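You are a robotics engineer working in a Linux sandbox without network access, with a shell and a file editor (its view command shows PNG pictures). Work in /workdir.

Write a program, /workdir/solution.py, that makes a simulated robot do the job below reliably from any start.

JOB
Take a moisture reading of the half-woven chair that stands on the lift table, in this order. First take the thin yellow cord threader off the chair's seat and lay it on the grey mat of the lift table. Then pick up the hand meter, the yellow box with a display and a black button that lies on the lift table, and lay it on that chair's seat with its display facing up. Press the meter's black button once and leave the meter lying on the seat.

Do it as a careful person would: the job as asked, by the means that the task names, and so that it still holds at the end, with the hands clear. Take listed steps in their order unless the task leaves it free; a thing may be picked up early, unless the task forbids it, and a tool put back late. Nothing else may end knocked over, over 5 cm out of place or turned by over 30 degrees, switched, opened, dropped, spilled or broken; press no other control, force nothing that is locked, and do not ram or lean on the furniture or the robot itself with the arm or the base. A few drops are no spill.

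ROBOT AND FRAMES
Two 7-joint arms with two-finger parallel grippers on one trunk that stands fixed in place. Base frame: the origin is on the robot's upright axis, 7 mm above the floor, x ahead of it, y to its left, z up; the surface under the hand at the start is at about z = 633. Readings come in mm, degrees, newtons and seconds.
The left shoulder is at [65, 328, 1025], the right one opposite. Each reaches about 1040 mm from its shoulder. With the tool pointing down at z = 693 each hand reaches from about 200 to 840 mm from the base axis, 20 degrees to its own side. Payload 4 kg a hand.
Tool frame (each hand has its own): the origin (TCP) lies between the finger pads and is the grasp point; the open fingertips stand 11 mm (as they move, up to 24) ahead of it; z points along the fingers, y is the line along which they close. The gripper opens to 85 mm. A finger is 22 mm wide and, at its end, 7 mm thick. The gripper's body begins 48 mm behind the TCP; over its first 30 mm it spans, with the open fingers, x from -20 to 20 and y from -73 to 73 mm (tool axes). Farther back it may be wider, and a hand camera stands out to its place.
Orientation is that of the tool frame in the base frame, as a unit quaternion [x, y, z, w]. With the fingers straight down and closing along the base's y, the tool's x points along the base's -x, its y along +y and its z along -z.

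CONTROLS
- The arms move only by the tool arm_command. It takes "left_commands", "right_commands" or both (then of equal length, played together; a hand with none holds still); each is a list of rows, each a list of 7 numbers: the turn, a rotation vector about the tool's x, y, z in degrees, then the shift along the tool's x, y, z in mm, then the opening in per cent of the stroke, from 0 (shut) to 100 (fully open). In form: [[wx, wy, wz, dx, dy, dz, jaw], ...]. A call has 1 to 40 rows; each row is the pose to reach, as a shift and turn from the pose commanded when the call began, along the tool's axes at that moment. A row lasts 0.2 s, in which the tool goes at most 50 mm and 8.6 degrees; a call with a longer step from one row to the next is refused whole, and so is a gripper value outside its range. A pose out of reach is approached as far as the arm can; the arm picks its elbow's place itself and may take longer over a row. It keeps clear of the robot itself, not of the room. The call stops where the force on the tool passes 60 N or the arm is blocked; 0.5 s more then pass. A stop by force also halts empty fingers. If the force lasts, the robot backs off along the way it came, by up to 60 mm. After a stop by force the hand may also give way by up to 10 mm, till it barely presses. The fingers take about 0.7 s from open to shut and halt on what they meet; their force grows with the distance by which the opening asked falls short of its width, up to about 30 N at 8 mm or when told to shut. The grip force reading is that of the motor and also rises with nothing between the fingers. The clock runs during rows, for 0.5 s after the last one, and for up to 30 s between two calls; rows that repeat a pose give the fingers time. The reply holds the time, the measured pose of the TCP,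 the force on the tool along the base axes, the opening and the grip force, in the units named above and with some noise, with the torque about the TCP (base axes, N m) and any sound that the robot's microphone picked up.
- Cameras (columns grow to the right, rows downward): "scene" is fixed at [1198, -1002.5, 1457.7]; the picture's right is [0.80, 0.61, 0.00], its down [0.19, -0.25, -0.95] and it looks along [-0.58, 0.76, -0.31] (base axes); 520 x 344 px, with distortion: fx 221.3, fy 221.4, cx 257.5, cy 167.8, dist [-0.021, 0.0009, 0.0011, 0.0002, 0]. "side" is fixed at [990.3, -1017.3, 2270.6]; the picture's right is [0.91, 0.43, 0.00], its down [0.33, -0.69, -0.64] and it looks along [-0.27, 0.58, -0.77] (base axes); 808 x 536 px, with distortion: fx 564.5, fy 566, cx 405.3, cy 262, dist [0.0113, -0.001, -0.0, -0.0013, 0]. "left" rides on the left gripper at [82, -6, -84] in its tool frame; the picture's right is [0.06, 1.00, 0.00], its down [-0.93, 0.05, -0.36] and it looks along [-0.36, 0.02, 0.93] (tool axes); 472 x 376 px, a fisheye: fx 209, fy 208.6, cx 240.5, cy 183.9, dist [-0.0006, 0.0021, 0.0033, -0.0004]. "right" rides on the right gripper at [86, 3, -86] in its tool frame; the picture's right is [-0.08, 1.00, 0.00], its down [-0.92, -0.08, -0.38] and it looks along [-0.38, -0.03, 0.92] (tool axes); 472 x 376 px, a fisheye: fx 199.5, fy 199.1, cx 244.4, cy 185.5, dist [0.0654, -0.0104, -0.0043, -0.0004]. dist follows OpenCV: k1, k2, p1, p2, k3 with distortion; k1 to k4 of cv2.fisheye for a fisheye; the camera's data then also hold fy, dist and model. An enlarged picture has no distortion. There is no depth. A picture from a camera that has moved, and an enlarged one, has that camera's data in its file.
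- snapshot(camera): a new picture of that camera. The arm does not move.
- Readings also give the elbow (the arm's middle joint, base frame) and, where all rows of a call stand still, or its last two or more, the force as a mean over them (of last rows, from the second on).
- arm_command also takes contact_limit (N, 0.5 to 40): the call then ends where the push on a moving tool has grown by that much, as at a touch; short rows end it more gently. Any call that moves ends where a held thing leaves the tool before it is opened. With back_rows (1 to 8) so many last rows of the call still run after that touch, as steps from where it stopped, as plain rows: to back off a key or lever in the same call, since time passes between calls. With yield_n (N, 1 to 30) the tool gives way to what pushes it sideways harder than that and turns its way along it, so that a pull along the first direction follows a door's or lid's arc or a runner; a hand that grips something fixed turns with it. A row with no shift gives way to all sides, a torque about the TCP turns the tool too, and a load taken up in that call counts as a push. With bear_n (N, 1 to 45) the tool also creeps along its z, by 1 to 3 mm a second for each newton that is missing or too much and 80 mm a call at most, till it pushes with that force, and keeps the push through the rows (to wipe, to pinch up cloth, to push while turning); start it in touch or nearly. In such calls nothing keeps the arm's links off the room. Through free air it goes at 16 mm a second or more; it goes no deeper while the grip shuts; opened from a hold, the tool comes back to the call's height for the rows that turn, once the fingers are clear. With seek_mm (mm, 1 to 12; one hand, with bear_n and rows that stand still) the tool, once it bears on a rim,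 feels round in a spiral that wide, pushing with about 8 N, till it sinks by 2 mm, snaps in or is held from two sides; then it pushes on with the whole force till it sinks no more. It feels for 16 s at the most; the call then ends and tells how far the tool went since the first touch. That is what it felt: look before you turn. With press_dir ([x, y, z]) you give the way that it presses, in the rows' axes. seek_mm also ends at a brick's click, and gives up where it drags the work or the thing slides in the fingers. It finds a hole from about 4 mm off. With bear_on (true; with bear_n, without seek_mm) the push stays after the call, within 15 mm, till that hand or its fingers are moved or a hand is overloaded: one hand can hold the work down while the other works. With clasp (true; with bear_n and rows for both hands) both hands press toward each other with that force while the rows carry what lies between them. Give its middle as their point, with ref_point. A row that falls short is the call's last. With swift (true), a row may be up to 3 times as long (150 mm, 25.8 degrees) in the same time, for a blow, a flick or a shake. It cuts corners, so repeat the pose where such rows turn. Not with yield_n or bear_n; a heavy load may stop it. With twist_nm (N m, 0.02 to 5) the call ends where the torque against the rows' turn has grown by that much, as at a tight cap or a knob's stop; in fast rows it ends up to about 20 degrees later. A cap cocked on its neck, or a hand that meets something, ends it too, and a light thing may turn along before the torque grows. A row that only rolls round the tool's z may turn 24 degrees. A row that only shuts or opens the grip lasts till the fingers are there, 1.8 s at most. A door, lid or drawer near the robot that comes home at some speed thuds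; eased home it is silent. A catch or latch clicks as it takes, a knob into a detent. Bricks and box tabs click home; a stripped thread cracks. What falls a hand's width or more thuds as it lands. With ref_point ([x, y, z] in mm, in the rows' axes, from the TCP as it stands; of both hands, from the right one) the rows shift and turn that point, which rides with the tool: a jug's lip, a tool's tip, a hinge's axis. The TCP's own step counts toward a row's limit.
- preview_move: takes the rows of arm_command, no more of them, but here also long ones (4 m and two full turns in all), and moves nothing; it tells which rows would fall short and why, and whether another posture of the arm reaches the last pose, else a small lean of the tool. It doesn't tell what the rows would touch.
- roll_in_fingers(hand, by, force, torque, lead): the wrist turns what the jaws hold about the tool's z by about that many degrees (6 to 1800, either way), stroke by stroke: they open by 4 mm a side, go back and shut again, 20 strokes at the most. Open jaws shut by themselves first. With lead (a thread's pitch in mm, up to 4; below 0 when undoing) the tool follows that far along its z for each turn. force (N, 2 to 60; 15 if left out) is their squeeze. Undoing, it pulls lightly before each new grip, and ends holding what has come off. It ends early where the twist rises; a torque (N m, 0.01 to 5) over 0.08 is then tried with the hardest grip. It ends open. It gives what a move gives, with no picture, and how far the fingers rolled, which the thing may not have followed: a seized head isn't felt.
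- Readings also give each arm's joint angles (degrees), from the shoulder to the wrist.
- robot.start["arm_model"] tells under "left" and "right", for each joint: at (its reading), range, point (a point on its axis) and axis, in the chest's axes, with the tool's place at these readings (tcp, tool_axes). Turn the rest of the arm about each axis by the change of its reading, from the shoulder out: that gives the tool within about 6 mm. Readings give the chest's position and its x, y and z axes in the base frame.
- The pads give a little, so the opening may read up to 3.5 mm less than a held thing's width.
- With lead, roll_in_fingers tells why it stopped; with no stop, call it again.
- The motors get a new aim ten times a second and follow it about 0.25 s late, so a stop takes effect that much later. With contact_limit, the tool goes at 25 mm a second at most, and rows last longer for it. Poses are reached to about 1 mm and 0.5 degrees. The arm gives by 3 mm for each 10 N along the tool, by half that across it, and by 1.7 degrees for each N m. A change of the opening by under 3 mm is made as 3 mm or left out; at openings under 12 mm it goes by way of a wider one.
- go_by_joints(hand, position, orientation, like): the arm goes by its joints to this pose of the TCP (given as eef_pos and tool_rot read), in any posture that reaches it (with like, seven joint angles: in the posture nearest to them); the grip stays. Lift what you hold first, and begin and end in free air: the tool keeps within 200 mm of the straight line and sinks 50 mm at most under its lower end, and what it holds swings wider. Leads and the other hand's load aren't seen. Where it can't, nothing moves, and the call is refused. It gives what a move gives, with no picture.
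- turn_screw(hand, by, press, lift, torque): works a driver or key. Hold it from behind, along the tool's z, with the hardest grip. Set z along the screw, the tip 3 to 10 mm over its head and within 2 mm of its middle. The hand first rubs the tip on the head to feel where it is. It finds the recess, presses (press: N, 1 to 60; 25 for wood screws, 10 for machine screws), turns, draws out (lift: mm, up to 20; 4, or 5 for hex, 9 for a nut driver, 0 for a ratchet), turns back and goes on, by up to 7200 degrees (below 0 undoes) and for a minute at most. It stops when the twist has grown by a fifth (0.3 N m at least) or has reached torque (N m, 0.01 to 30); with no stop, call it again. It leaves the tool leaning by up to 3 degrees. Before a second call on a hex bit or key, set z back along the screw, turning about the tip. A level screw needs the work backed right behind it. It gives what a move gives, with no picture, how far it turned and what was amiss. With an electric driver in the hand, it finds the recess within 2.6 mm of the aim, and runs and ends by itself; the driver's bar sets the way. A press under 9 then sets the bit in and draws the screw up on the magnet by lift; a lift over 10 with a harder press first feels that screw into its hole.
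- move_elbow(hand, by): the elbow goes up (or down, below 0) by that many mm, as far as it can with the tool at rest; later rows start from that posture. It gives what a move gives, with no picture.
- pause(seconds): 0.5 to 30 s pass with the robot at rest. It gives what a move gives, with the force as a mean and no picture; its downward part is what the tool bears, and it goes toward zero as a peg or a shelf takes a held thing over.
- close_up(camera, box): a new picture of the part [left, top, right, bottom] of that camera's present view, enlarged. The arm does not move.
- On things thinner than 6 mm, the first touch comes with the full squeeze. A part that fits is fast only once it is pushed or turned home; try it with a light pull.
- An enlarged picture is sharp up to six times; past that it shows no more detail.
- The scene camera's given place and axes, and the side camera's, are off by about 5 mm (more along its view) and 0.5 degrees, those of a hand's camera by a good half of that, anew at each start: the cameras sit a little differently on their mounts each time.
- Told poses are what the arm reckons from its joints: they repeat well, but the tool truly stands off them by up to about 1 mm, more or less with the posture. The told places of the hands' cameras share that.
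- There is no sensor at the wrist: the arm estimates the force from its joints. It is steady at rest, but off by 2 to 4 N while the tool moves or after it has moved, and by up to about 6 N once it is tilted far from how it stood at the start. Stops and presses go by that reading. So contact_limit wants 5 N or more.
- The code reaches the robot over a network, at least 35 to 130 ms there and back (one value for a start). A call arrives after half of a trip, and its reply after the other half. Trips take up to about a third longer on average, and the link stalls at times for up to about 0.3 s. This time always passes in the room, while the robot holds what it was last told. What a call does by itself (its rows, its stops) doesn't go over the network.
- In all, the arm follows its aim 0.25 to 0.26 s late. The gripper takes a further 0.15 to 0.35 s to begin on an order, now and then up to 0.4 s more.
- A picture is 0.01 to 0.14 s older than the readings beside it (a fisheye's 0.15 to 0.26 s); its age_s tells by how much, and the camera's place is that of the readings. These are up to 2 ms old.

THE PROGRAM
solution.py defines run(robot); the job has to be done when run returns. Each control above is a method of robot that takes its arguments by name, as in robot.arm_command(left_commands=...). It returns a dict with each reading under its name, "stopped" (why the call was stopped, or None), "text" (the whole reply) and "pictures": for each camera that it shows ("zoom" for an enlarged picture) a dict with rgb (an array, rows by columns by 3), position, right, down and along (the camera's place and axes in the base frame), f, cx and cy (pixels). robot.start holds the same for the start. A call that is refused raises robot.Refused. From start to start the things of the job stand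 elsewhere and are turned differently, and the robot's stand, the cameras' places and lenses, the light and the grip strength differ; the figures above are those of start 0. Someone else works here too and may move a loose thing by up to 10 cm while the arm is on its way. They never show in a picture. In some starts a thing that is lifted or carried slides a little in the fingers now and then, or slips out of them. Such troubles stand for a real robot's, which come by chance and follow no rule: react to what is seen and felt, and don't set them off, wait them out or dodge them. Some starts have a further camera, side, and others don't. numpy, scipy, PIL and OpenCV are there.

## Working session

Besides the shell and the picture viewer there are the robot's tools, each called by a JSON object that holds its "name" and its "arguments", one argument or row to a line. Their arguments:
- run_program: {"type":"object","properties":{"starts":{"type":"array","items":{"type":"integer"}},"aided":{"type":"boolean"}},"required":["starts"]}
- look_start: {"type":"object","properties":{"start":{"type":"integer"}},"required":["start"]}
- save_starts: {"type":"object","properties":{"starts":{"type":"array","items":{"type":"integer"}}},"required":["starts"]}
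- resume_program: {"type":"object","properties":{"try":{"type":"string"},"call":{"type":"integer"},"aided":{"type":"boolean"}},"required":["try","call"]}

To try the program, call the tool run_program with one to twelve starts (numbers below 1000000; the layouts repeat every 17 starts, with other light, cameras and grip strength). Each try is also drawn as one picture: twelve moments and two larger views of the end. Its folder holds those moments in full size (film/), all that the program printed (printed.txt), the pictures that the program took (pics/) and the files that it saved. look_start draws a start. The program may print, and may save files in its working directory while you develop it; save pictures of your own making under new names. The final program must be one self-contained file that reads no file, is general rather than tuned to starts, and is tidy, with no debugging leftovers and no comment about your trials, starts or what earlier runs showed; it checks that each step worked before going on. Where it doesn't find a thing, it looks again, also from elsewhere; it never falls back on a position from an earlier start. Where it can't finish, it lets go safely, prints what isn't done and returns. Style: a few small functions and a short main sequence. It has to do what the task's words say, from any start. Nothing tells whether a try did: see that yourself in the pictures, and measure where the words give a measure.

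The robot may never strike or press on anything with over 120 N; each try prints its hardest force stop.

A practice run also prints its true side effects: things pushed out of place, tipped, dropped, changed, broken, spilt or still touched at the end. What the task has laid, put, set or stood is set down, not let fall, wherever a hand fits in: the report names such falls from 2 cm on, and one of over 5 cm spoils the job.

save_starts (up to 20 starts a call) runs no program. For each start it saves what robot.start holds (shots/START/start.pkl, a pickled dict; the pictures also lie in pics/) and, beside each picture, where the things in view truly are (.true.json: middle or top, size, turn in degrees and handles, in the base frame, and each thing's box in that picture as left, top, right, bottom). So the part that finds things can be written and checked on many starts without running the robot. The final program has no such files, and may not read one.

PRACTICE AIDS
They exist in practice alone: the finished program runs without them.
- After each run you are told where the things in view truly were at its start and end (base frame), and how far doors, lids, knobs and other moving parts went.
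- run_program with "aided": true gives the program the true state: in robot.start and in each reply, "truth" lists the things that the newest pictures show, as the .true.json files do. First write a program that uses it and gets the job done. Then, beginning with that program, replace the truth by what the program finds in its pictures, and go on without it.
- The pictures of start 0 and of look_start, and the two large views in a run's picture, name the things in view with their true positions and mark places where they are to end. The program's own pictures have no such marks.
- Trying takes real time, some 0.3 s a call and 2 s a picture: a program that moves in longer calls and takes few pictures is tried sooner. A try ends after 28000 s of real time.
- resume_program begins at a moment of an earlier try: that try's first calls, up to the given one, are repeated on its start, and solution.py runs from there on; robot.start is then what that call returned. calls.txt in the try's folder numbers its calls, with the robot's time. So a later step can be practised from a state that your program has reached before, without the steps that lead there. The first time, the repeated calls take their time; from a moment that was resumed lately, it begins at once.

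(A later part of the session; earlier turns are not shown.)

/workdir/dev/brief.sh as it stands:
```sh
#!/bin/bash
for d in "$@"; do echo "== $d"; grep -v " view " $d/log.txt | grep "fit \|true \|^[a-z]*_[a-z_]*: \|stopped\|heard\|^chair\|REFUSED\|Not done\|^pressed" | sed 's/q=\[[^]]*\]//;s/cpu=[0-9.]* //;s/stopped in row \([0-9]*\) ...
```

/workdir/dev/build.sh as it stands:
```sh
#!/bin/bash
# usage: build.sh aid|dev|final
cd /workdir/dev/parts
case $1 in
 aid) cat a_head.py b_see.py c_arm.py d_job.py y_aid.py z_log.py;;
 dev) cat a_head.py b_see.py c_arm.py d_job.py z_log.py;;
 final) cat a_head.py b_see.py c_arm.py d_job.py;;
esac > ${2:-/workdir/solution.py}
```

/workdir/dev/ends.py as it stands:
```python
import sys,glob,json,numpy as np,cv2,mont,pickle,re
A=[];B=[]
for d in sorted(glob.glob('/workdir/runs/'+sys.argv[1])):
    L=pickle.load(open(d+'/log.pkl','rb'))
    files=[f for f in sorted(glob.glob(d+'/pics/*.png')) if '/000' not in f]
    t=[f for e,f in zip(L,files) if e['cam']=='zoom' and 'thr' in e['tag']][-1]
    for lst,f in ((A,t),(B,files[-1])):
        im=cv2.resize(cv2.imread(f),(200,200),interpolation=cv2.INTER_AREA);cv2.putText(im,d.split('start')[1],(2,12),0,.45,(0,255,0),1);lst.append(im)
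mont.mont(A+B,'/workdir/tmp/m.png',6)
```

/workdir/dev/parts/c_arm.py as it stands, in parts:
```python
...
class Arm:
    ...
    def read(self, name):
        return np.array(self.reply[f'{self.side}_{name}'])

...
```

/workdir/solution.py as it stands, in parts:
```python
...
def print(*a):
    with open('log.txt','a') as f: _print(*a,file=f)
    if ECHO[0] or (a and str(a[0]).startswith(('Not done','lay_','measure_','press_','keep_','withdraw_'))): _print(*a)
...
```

{"name": "run_program", "arguments": {
  "starts": [400,401,402,403,404,405,406,407,411,416]
}}

```text
start 400: the program ran to its end; ended at 149 s after 107 calls; force stops 0; side effects: none; picture: runs/017_start400/film.png
truly, at the start (base frame, mm): cord threader middle [813.0, -231.0, 1090.0], turned -120.0 degrees; lift table mat top [605.0, -147.0, 642.0], turned -134.0 degrees; moisture meter middle [526.0, -545.0, 655.0], turned 37.0 degrees; half-woven chair middle [677.0, -200.0, 1037.0], turned -131.0 degrees; moisture meter read button middle [536.0, -559.0, 674.0], slid to -0.0 (shut 0.0, open 4.0); dark tie cord middle [382.0, -383.0, 796.0]
truly, at the end (base frame, mm): cord threader middle [485.0, -365.0, 649.0], turned -53.0 degrees; lift table mat top [605.0, -147.0, 642.0], turned -134.0 degrees; moisture meter middle [601.0, -271.0, 1094.0], turned -41.0 degrees; half-woven chair middle [677.0, -200.0, 1037.0], turned -131.0 degrees; moisture meter read button middle [590.0, -284.0, 1113.0], slid to -0.0 (shut 0.0, open 4.0); dark tie cord middle [382.0, -383.0, 796.0]
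truly, parts that move: moisture meter read button slides from 0 (shut) to 4 (open) mm: -0 at the start, -0 to 4 on the way, -0 at the end; blue pliers handle turns from 0 (shut) to 110 (open) degrees: 62 at the start, 62 to 62 on the way, 62 at the end; air stapler trigger slides from 0 (shut) to 6 (open) mm: -0 at the start, -0 to -0 on the way, -0 at the end; lift table platform slides from -200 (shut) to 120 (open) mm: -0 at the start, -0 to -0 on the way, -0 at the end; lift table outer arms turns from -30 (shut) to 25 (open) degrees: -0 at the start, -0 to -0 on the way, -0 at the end; lift table inner arms turns from -60 (shut) to 50 (open) degrees: -0 at the start, -0 to -0 on the way, -0 at the end; lift table pump pedal turns from 0 (shut) to 30 (open) degrees: -0 at the start, -0 to -0 on the way, -0 at the end

start 401: the program ran to its end; ended at 140 s after 102 calls; force stops 0; side effects: none; picture: runs/017_start401/film.png
truly, at the start (base frame, mm): cord threader middle [768.0, -326.0, 1091.0], turned -127.0 degrees; lift table mat top [571.0, -219.0, 643.0], turned -140.0 degrees; moisture meter middle [439.0, -630.0, 656.0], turned -126.0 degrees; half-woven chair middle [637.0, -280.0, 1038.0], turned -138.0 degrees; moisture meter read button middle [425.0, -620.0, 674.0], slid to -0.0 (shut 0.0, open 4.0); dark tie cord middle [323.0, -428.0, 797.0]
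truly, at the end (base frame, mm): cord threader middle [422.0, -443.0, 650.0], turned -59.0 degrees; lift table mat top [571.0, -219.0, 643.0], turned -140.0 degrees; moisture meter middle [544.0, -350.0, 1095.0], turned 132.0 degrees; half-woven chair middle [637.0, -280.0, 1038.0], turned -138.0 degrees; moisture meter read button middle [557.0, -338.0, 1113.0], slid to -0.0 (shut 0.0, open 4.0); dark tie cord middle [323.0, -428.0, 797.0]
truly, parts that move: moisture meter read button slides from 0 (shut) to 4 (open) mm: -0 at the start, -0 to 4 on the way, -0 at the end; blue pliers handle turns from 0 (shut) to 110 (open) degrees: 62 at the start, 62 to 62 on the way, 62 at the end; air stapler trigger slides from 0 (shut) to 6 (open) mm: -0 at the start, -0 to -0 on the way, -0 at the end; lift table platform slides from -200 (shut) to 120 (open) mm: -0 at the start, -0 to -0 on the way, -0 at the end; lift table outer arms turns from -30 (shut) to 25 (open) degrees: -0 at the start, -0 to -0 on the way, -0 at the end; lift table inner arms turns from -60 (shut) to 50 (open) degrees: -0 at the start, -0 to -0 on the way, -0 at the end; lift table pump pedal turns from 0 (shut) to 30 (open) degrees: -0 at the start, -0 to -0 on the way, -0 at the end

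start 402: the program ran to its end; ended at 155 s after 104 calls; force stops 0; side effects: none; picture: runs/017_start402/film.png
truly, at the start (base frame, mm): cord threader middle [856.0, -278.0, 1083.0], turned -125.0 degrees; lift table mat top [656.0, -177.0, 633.0], turned -139.0 degrees; moisture meter middle [554.0, -563.0, 646.0], turned 113.0 degrees; half-woven chair middle [724.0, -235.0, 1029.0], turned -137.0 degrees; moisture meter read button middle [570.0, -557.0, 665.0], slid to -0.0 (shut 0.0, open 4.0); dark tie cord middle [414.0, -391.0, 788.0]
truly, at the end (base frame, mm): cord threader middle [517.0, -379.0, 642.0], turned -58.0 degrees; lift table mat top [656.0, -177.0, 633.0], turned -139.0 degrees; moisture meter middle [632.0, -309.0, 1085.0], turned 133.0 degrees; half-woven chair middle [724.0, -235.0, 1029.0], turned -137.0 degrees; moisture meter read button middle [645.0, -297.0, 1104.0], slid to -0.0 (shut 0.0, open 4.0); dark tie cord middle [414.0, -391.0, 788.0]
truly, parts that move: moisture meter read button slides from 0 (shut) to 4 (open) mm: -0 at the start, -0 to 4 on the way, -0 at the end; blue pliers handle turns from 0 (shut) to 110 (open) degrees: 62 at the start, 62 to 62 on the way, 62 at the end; air stapler trigger slides from 0 (shut) to 6 (open) mm: -0 at the start, -0 to -0 on the way, -0 at the end; lift table platform slides from -200 (shut) to 120 (open) mm: -0 at the start, -0 to -0 on the way, -0 at the end; lift table outer arms turns from -30 (shut) to 25 (open) degrees: -0 at the start, -0 to -0 on the way, -0 at the end; lift table inner arms turns from -60 (shut) to 50 (open) degrees: -0 at the start, -0 to -0 on the way, -0 at the end; lift table pump pedal turns from 0 (shut) to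 30 (open) degrees: -0 at the start, -0 to -0 on the way, -0 at the end

start 403: the program ran to its end; ended at 148 s after 103 calls; force stops 0; side effects: none; picture: runs/017_start403/film.png
truly, at the start (base frame, mm): cord threader middle [798.0, -140.0, 1088.0], turned -116.0 degrees; lift table mat top [585.0, -72.0, 639.0], turned -130.0 degrees; moisture meter middle [568.0, -486.0, 652.0], turned -50.0 degrees; half-woven chair middle [661.0, -119.0, 1035.0], turned -127.0 degrees; moisture meter read button middle [555.0, -497.0, 671.0], slid to -0.0 (shut 0.0, open 4.0); dark tie cord middle [380.0, -323.0, 794.0]
truly, at the end (base frame, mm): cord threader middle [477.0, -301.0, 647.0], turned -39.0 degrees; lift table mat top [585.0, -72.0, 639.0], turned -130.0 degrees; moisture meter middle [591.0, -190.0, 1091.0], turned -37.0 degrees; half-woven chair middle [661.0, -119.0, 1035.0], turned -127.0 degrees; moisture meter read button middle [581.0, -203.0, 1110.0], slid to -0.0 (shut 0.0, open 4.0); dark tie cord middle [380.0, -323.0, 794.0]
truly, parts that move: moisture meter read button slides from 0 (shut) to 4 (open) mm: -0 at the start, -0 to 4 on the way, -0 at the end; blue pliers handle turns from 0 (shut) to 110 (open) degrees: 62 at the start, 62 to 62 on the way, 62 at the end; air stapler trigger slides from 0 (shut) to 6 (open) mm: -0 at the start, -0 to -0 on the way, -0 at the end; lift table platform slides from -200 (shut) to 120 (open) mm: -0 at the start, -0 to -0 on the way, -0 at the end; lift table outer arms turns from -30 (shut) to 25 (open) degrees: -0 at the start, -0 to -0 on the way, -0 at the end; lift table inner arms turns from -60 (shut) to 50 (open) degrees: -0 at the start, -0 to -0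 on the way, -0 at the end; lift table pump pedal turns from 0 (shut) to 30 (open) degrees: -0 at the start, -0 to -0 on the way, -0 at the end

start 404: the program ran to its end; ended at 150 s after 105 calls; force stops 0; side effects: none; picture: runs/017_start404/film.png
truly, at the start (base frame, mm): cord threader middle [844.0, -167.0, 1090.0], turned -114.0 degrees; lift table mat top [629.0, -104.0, 641.0], turned -128.0 degrees; moisture meter middle [601.0, -516.0, 654.0], turned 119.0 degrees; half-woven chair middle [706.0, -149.0, 1037.0], turned -126.0 degrees; moisture meter read button middle [616.0, -508.0, 673.0], slid to -0.0 (shut 0.0, open 4.0); dark tie cord middle [431.0, -360.0, 796.0]
truly, at the end (base frame, mm): cord threader middle [527.0, -422.0, 649.0], turned -119.0 degrees; lift table mat top [629.0, -104.0, 641.0], turned -128.0 degrees; moisture meter middle [630.0, -241.0, 1093.0], turned 145.0 degrees; half-woven chair middle [706.0, -149.0, 1037.0], turned -126.0 degrees; moisture meter read button middle [640.0, -227.0, 1112.0], slid to -0.0 (shut 0.0, open 4.0); dark tie cord middle [431.0, -360.0, 796.0]
truly, parts that move: moisture meter read button slides from 0 (shut) to 4 (open) mm: -0 at the start, -0 to 4 on the way, -0 at the end; blue pliers handle turns from 0 (shut) to 110 (open) degrees: 62 at the start, 62 to 62 on the way, 62 at the end; air stapler trigger slides from 0 (shut) to 6 (open) mm: -0 at the start, -0 to -0 on the way, -0 at the end; lift table platform slides from -200 (shut) to 120 (open) mm: -0 at the start, -0 to -0 on the way, -0 at the end; lift table pump pedal turns from 0 (shut) to 30 (open) degrees: -0 at the start, -0 to -0 on the way, -0 at the end; lift table outer arms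 turns from -30 (shut) to 25 (open) degrees: -0 at the start, -0 to -0 on the way, -0 at the end

start 405: the program ran to its end; ended at 156 s after 104 calls; force stops 0; side effects: none; picture: runs/017_start405/film.png
truly, at the start (base frame, mm): cord threader middle [903.0, 301.0, 1097.0], turned -167.0 degrees; lift table mat top [822.0, 510.0, 648.0], turned 179.0 degrees; moisture meter middle [502.0, 300.0, 661.0], turned 149.0 degrees; half-woven chair middle [833.0, 422.0, 1043.0], turned -178.0 degrees; moisture meter read button middle [510.0, 315.0, 679.0], slid to -0.0 (shut 0.0, open 4.0); dark tie cord middle [498.0, 513.0, 802.0]
truly, at the end (base frame, mm): cord threader middle [579.0, 448.0, 656.0], turned -100.0 degrees; lift table mat top [822.0, 510.0, 648.0], turned 179.0 degrees; moisture meter middle [717.0, 428.0, 1100.0], turned 91.0 degrees; half-woven chair middle [833.0, 422.0, 1043.0], turned -178.0 degrees; moisture meter read button middle [734.0, 429.0, 1118.0], slid to -0.0 (shut 0.0, open 4.0); dark tie cord middle [498.0, 513.0, 802.0]
truly, parts that move: moisture meter read button slides from 0 (shut) to 4 (open) mm: -0 at the start, -0 to 4 on the way, -0 at the end; blue pliers handle turns from 0 (shut) to 110 (open) degrees: 62 at the start, 62 to 62 on the way, 62 at the end; air stapler trigger slides from 0 (shut) to 6 (open) mm: -0 at the start, -0 to -0 on the way, -0 at the end; lift table platform slides from -200 (shut) to 120 (open) mm: -0 at the start, -0 to -0 on the way, -0 at the end; lift table outer arms turns from -30 (shut) to 25 (open) degrees: -0 at the start, -0 to -0 on the way, -0 at the end; lift table inner arms turns from -60 (shut) to 50 (open) degrees: -0 at the start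, -0 to -0 on the way, -0 at the end; lift table pump pedal turns from 0 (shut) to 30 (open) degrees: -0 at the start, -0 to -0 on the way, -0 at the end

start 406: the program ran to its end; ended at 138 s after 102 calls; force stops 0; side effects: none; picture: runs/017_start406/film.png
truly, at the start (base frame, mm): cord threader middle [810.0, -346.0, 1080.0], turned -125.0 degrees; lift table mat top [609.0, -244.0, 632.0], turned -139.0 degrees; moisture meter middle [457.0, -602.0, 645.0], turned 130.0 degrees; half-woven chair middle [677.0, -303.0, 1027.0], turned -136.0 degrees; moisture meter read button middle [470.0, -591.0, 663.0], slid to -0.0 (shut 0.0, open 4.0); dark tie cord middle [368.0, -460.0, 786.0]
truly, at the end (base frame, mm): cord threader middle [466.0, -450.0, 639.0], turned -62.0 degrees; lift table mat top [609.0, -244.0, 632.0], turned -139.0 degrees; moisture meter middle [588.0, -378.0, 1084.0], turned 133.0 degrees; half-woven chair middle [677.0, -303.0, 1027.0], turned -136.0 degrees; moisture meter read button middle [600.0, -366.0, 1102.0], slid to -0.0 (shut 0.0, open 4.0); dark tie cord middle [368.0, -460.0, 786.0]
truly, parts that move: moisture meter read button slides from 0 (shut) to 4 (open) mm: -0 at the start, -0 to 4 on the way, -0 at the end; blue pliers handle turns from 0 (shut) to 110 (open) degrees: 62 at the start, 62 to 62 on the way, 62 at the end; lift table platform slides from -200 (shut) to 120 (open) mm: -0 at the start, -0 to -0 on the way, -0 at the end; air stapler trigger slides from 0 (shut) to 6 (open) mm: -0 at the start, -0 to -0 on the way, -0 at the end; lift table outer arms turns from -30 (shut) to 25 (open) degrees: -0 at the start, -0 to -0 on the way, -0 at the end; lift table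 pump pedal turns from 0 (shut) to 30 (open) degrees: -0 at the start, -0 to -0 on the way, -0 at the end

start 407: the program ran to its end; ended at 155 s after 108 calls; force stops 0; side effects: none; picture: runs/017_start407/film.png
truly, at the start (base frame, mm): cord threader middle [819.0, -247.0, 1083.0], turned -121.0 degrees; lift table mat top [611.0, -161.0, 634.0], turned -134.0 degrees; moisture meter middle [526.0, -574.0, 647.0], turned 50.0 degrees; half-woven chair middle [683.0, -214.0, 1029.0], turned -132.0 degrees; moisture meter read button middle [539.0, -585.0, 665.0], slid to -0.0 (shut 0.0, open 4.0); dark tie cord middle [386.0, -394.0, 788.0]
truly, at the end (base frame, mm): cord threader middle [488.0, -376.0, 642.0], turned -45.0 degrees; lift table mat top [611.0, -161.0, 634.0], turned -134.0 degrees; moisture meter middle [608.0, -279.0, 1086.0], turned -41.0 degrees; half-woven chair middle [683.0, -214.0, 1029.0], turned -132.0 degrees; moisture meter read button middle [597.0, -292.0, 1104.0], slid to -0.0 (shut 0.0, open 4.0); dark tie cord middle [386.0, -394.0, 788.0]
truly, parts that move: moisture meter read button slides from 0 (shut) to 4 (open) mm: -0 at the start, -0 to 3.5 on the way, -0 at the end; blue pliers handle turns from 0 (shut) to 110 (open) degrees: 62 at the start, 62 to 62 on the way, 62 at the end; air stapler trigger slides from 0 (shut) to 6 (open) mm: -0 at the start, -0 to -0 on the way, -0 at the end; lift table platform slides from -200 (shut) to 120 (open) mm: -0 at the start, -0 to -0 on the way, -0 at the end; lift table outer arms turns from -30 (shut) to 25 (open) degrees: -0 at the start, -0 to -0 on the way, -0 at the end; lift table inner arms turns from -60 (shut) to 50 (open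) degrees: -0 at the start, -0 to -0 on the way, -0 at the end; lift table pump pedal turns from 0 (shut) to 30 (open) degrees: -0 at the start, -0 to -0 on the way, -0 at the end

start 411: the program ran to its end; ended at 164 s after 112 calls; force stops 0; side effects: none; picture: runs/017_start411/film.png
truly, at the start (base frame, mm): cord threader middle [879.0, 434.0, 1097.0], turned -161.0 degrees; lift table mat top [778.0, 635.0, 649.0], turned -175.0 degrees; moisture meter middle [452.0, 398.0, 662.0], turned 10.0 degrees; half-woven chair middle [797.0, 548.0, 1044.0], turned -173.0 degrees; moisture meter read button middle [455.0, 381.0, 680.0], slid to -0.0 (shut 0.0, open 4.0); dark tie cord middle [455.0, 605.0, 803.0]
truly, at the end (base frame, mm): cord threader middle [545.0, 548.0, 656.0], turned -88.0 degrees; lift table mat top [778.0, 635.0, 649.0], turned -175.0 degrees; moisture meter middle [685.0, 540.0, 1101.0], turned 96.0 degrees; half-woven chair middle [797.0, 548.0, 1044.0], turned -173.0 degrees; moisture meter read button middle [702.0, 542.0, 1119.0], slid to -0.0 (shut 0.0, open 4.0); dark tie cord middle [455.0, 605.0, 803.0]
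truly, parts that move: moisture meter read button slides from 0 (shut) to 4 (open) mm: -0 at the start, -0 to 3.9 on the way, -0 at the end; blue pliers handle turns from 0 (shut) to 110 (open) degrees: 62 at the start, 62 to 62 on the way, 62 at the end; air stapler trigger slides from 0 (shut) to 6 (open) mm: -0 at the start, -0 to -0 on the way, -0 at the end; lift table platform slides from -200 (shut) to 120 (open) mm: -0 at the start, -0 to -0 on the way, -0 at the end; lift table outer arms turns from -30 (shut) to 25 (open) degrees: -0 at the start, -0 to -0 on the way, -0 at the end; lift table inner arms turns from -60 (shut) to 50 (open) degrees: -0 at the start, -0 to -0 on the way, -0 at the end; lift table pump pedal turns from 0 (shut) to 30 (open) degrees: -0 at the start, -0 to -0 on the way, -0 at the end
lay_threader_on_mat: the cord threader is no longer where it was

start 416: the program ran to its end; ended at 148 s after 104 calls; force stops 0; side effects: none; picture: runs/017_start416/film.png
truly, at the start (base frame, mm): cord threader middle [810.0, -146.0, 1084.0], turned -120.0 degrees; lift table mat top [600.0, -63.0, 635.0], turned -134.0 degrees; moisture meter middle [562.0, -442.0, 648.0], turned -134.0 degrees; half-woven chair middle [673.0, -115.0, 1030.0], turned -131.0 degrees; moisture meter read button middle [550.0, -430.0, 666.0], slid to -0.0 (shut 0.0, open 4.0); dark tie cord middle [380.0, -300.0, 789.0]
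truly, at the end (base frame, mm): cord threader middle [456.0, -288.0, 643.0], turned -91.0 degrees; lift table mat top [600.0, -63.0, 635.0], turned -134.0 degrees; moisture meter middle [588.0, -194.0, 1087.0], turned 138.0 degrees; half-woven chair middle [673.0, -115.0, 1030.0], turned -131.0 degrees; moisture meter read button middle [599.0, -182.0, 1105.0], slid to -0.0 (shut 0.0, open 4.0); dark tie cord middle [380.0, -300.0, 789.0]
truly, parts that move: moisture meter read button slides from 0 (shut) to 4 (open) mm: -0 at the start, -0 to 4 on the way, -0 at the end; blue pliers handle turns from 0 (shut) to 110 (open) degrees: 62 at the start, 62 to 62 on the way, 62 at the end; air stapler trigger slides from 0 (shut) to 6 (open) mm: -0 at the start, -0 to -0 on the way, -0 at the end; lift table platform slides from -200 (shut) to 120 (open) mm: -0 at the start, -0 to -0 on the way, -0 at the end; lift table outer arms turns from -30 (shut) to 25 (open) degrees: -0 at the start, -0 to -0 on the way, -0 at the end; lift table inner arms turns from -60 (shut) to 50 (open) degrees: -0 at the start, -0 to -0 on the way, -0 at the end; lift table pump pedal turns from 0 (shut) to 30 (open) degrees: -0 at the start, -0 to -0 on the way, -0 at the end
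```

```bash
cd /workdir/dev && python3 ends.py '017*'; for d in ../runs/017*; do echo "$d clicks $(grep -c 'heard: click' $d/log.txt) other $(grep 'heard' $d/log.txt | grep -vc click)"; done; W=140 ./brief.sh ../runs/017_start411; grep -n -A3 -B3 "heard" ../runs/017_start407/log.txt | cut -c1-200
```

```text
../runs/017_start400 clicks 1 other 0
../runs/017_start401 clicks 1 other 0
../runs/017_start402 clicks 1 other 0
../runs/017_start403 clicks 1 other 0
../runs/017_start404 clicks 1 other 0
../runs/017_start405 clicks 1 other 0
../runs/017_start406 clicks 1 other 0
../runs/017_start407 clicks 1 other 0
../runs/017_start411 clicks 1 other 0
../runs/017_start416 clicks 1 other 0
== ../runs/017_start411
11 t=26.3 arm_c p=[112.3 -12.4 457.5] z=[-43. 25. -87.] gap=0.0 F=[-0.8 1.8 0.8] touch
 fit thr [-111.2 121.7 446. 10.1] 1.10 [68 66] err 
 fit thr [-94.7 112.2 446. 10.8] 1.04 [72 71] err 
lay_threader_on_mat: the thr is no longer where it was
 fit thr [-95.4 111.5 446. 11.1] 1.05 [70 68] err 
 fit thr [-96. 112.7 446. 10.8] 1.05 [76 73] err 
 fit thr [-94.2 112.1 446. 11.2] 1.06 [73 60] err 
31 t=45.5 arm_c p=[-88.1 103.4 467.4] z=[-75. 36. -56.] gap=50.3 F=[-0.5 2.3 2.7] touch
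35 t=51.7 arm_c p=[-88.4 104.4 466.3] z=[-75. 36. -56.] gap=33.7 F=[1.3 1.9 2. ] touch
 fit thr [-64.6 93.1 501.2 -10. ] 0.95 [49 55] err 
50 t=81.6 arm_c p=[253.8 -55.1 30.5] z=[ -6. -80. -60.] gap=23.1 F=[ 0.1 -0.4 -1.1] touch
 fit thr [254.3 -66.6 6. 85.4] 1.05 [86 75] err 
 fit meter [273.1 -32.1 13. 77.2] 0.94 [29 16 12] err 
 fit meter [366.3 109.6 13. -87.7] 1.00 [80 78 76] err 
 fit meter [363.6 114.6 13. -86.8] 1.07 [80 51 77] err 
 fit meter [363.5 113. 13. -87.1] 1.08 [73 44 72] err 
 fit meter [365.2 93.7 95.7 -87.3] 1.10 [76 12 73] err 
85 t=131.7 arm_c p=[130.1 -8.2 473.5] z=[-35. 0. -93.] gap=50.0 F=[-0.3 3.3 0.7] touch
 fit meter [107.4 -10.9 451.6 -0.6] 1.07 [76 65 68] err 
 fit meter [107.5 -10.6 453. -0.7] 1.06 [76 63 69] err 
 fit meter [109.9 -9.3 453. -0.8] 1.05 [78 54 77] err 
 fit meter [111.5 -10.1 453. -0.7] 1.06 [76 50 76] err 
104 t=150.2 arm_c p=[104.3 -10.5 496.5] z=[-50. 13. -86.] gap=0.0 F=[ 0.4 3.6 21.9] heard: click
 fit meter [109.9 -9.7 453. -0.7] 1.05 [79 55 75] err 
chair [802.4 545. 649.4] -173.2 None
80-97 t=135.2 cpu=0.0 arm_c p=[114.8 -11.5 522.3] z=[-33.   9. -94.] gap=0.0 F=[-1.2  0.2  1. ] q=[135 -37  95  68  36  84   7]  
81-98 t=137.7 cpu=0.0 arm_c p=[114.7 -10.9 506.1] z=[-33.   9. -94.] gap=0.0 F=[-1.1 -1.2  1.4] q=[134 -37  95  71  36  82   6]  
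82-99 t=139.4 cpu=0.0 arm_c p=[114.2 -11.  499.2] z=[-33.   9. -94.] gap=0.0 F=[-2.1 -1.2 13.9] q=[134 -38  95  73  36  80   6]  
83:100 t=141.1 cpu=0.0 arm_c p=[114.3 -11.  497.2] z=[-34.   9. -94.] gap=0.0 F=[-1.3 -1.6 21.6] q=[133 -38  95  74  36  79   5]  heard: click
84-101 t=142.5 cpu=0.0 arm_c p=[114.3 -10.7 518.5] z=[-33.   8. -94.] gap=0.0 F=[-0.9 -0.9 -1.5] q=[135 -37  95  69  36  84   7]  
85-102 t=143.9 cpu=0.0 arm_c p=[130.9 -15.6 584.8] z=[-33.   9. -94.] gap=0.0 F=[-1.1 -1.2  0.2] q=[137 -34  94  57  35  95   9]  
86-103 t=145.9 cpu=0.0 arm_c p=[130.7 -15.6 584.1] z=[-33.   9. -94.] gap=78.0 F=[-1.4 -0.7  0.8] q=[137 -34  94  57  35  95   9]  
```

View /workdir/tmp/m.png

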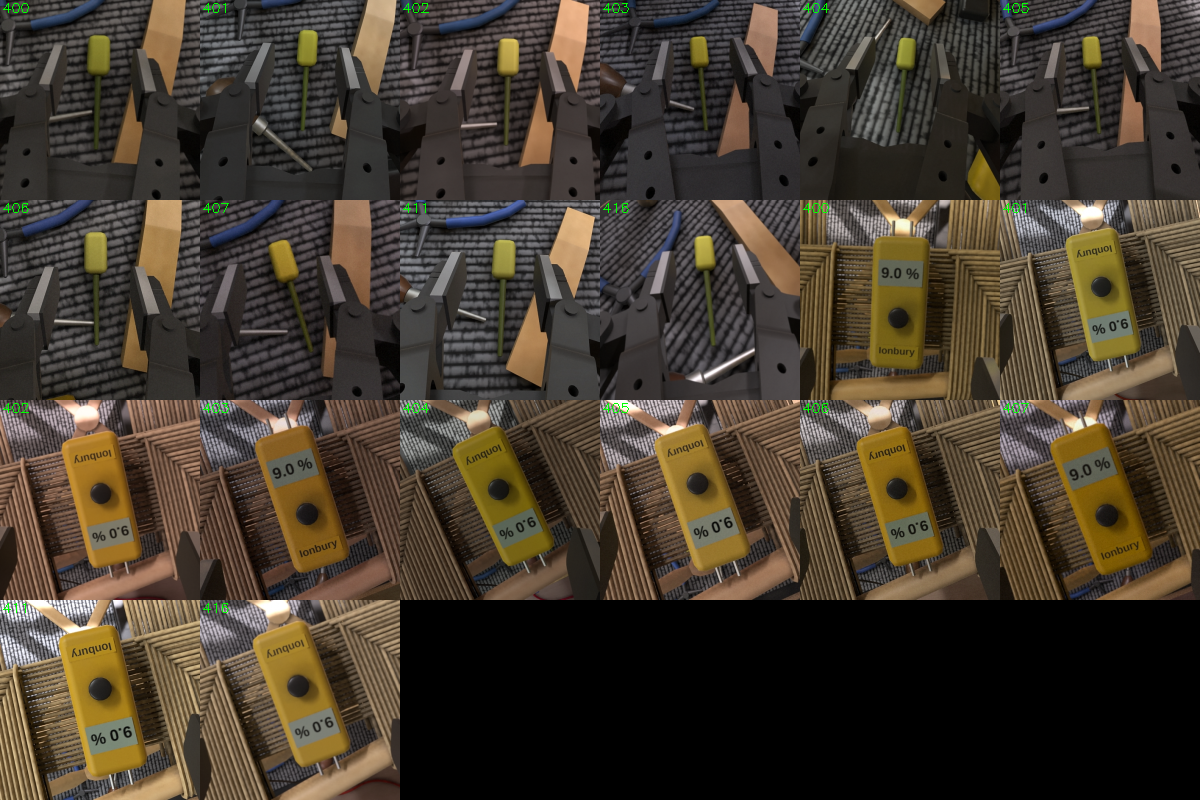

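```bash
cd /workdir/dev && sed -i '1i\\' parts/c_arm.py && ./build.sh final && cd .. && python3 -m py_compile solution.py && wc -l solution.py && awk 'length>100' solution.py; grep -n -B3 "the arm$" solution.py; grep -n "open(\|pickle\|truth\|print(\|import " solution.py; grep -n "#" solution.py; python3 - <<'E'
import ast,re
src=open('/workdir/solution.py').read();t=ast.parse(src)
names=[n.name for n in ast.walk(t) if isinstance(n,(ast.FunctionDef,ast.ClassDef))]+[x.id for n in t.body if isinstance(n,ast.Assign) for x in n.targets]
print('unused:',[n for n in names if len(re.findall(r'\b'+n+r'\b',src))<2])
E
```

```text
848 solution.py
310-    return lambda points: sample(clutter, points[..., :2] - MAT[1])
311-
312-
313:# ---------------------------------------------------------------- the arm
7:from collections import namedtuple
8:from contextlib import contextmanager, suppress
10:import cv2
11:import numpy as np
12:from numpy.linalg import inv, norm
13:from scipy.spatial.transform import Rotation
831:            print(f'{step.__name__}: {trouble}')
839:        print(f'Not done: the whole job, as {trouble}')
848:        print('Not done:', ', '.join(step.__name__.replace('_', ' ') for step in steps))
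22:# Rods are (one end, other end, radius); balls are (middle, radius).
24:    (225, -194, 30, 226, -194, 350, 16), (178, 132, 30, 178, 132, 400, 15.5),  # legs
25:    (180, 144, 520, 184, 186, 730, 15), (221, -170, 301, 181, 105, 300, 8.5),  # post, rung
26:    (200, -172, 160, 25, -31, 158, 10.5), (150, 108, 160, 25, 11, 159, 10.5),  # cross
27:    (5, -194, 421, 55, -194, 421, 12), (5, 131, 428, 55, 131, 428, 13),  # seat rails
28:    (206, -62, 437, 192, 45, 437, 12), (160, 180, 712, 10, 200, 716, 36),  # side rail, crest
29:    (160, 153, 547, 85, 165, 547, 12), (75, 166, 547, 10, 169, 547, 12)])  # back rail
39:    (437, -78, 15, 235, -121, 299, 3),  # tie cord
40:    (235, 255, 15, 390, 245, 15, 22), (235, 330, 20, 400, 320, 20, 28),  # stapler
41:    (920, -150, 190, 920, -900, 190, 80)])  # workbench
49:# A level is (height, lowest x and y, highest x and y).
55:# A lookout is (place to look at, distance).
59:# A thing's x runs along it and its y is gripped. Patches make up its look from above:
60:# (x, z, half length, half width, half height, weight), negative for a spot in the yellow.
63:                 np.array([(0, 0, 20, 11, 3, 1), (50, 0, 30, 2.5, 0, 1)]),  # handle, shank
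66:              np.array([(0, 0, 59, 24.5, 8, 3), (30, 13, 11, 19, 0, -1),  # box, display
67:                        (-10.5, 18, 8, 8, 4, -1)]),  # button
76:# ---------------------------------------------------------------- geometry
151:# ---------------------------------------------------------------- pictures
313:# ---------------------------------------------------------------- the arm
339:        self.load, self.grip = None, None  # the thing taken, and the tool's pose in its frame
341:        self.low[[3, 5]] = 0  # elbow and wrist stay bent one way
417:# ---------------------------------------------------------------- planning
545:        if arm.load and arm.reply['stopped']:  # a slip has ended the move early
562:# ---------------------------------------------------------------- looking
622:# ---------------------------------------------------------------- handling
650:        arm.jaws(0)  # squares the thing up, so that narrower jaws get farther down
687:        if arm.holds() and arm.height_over(tools[index]) > 6:  # it may stand on one end only
751:# ---------------------------------------------------------------- the job
unused: ['run', '__init__']
```

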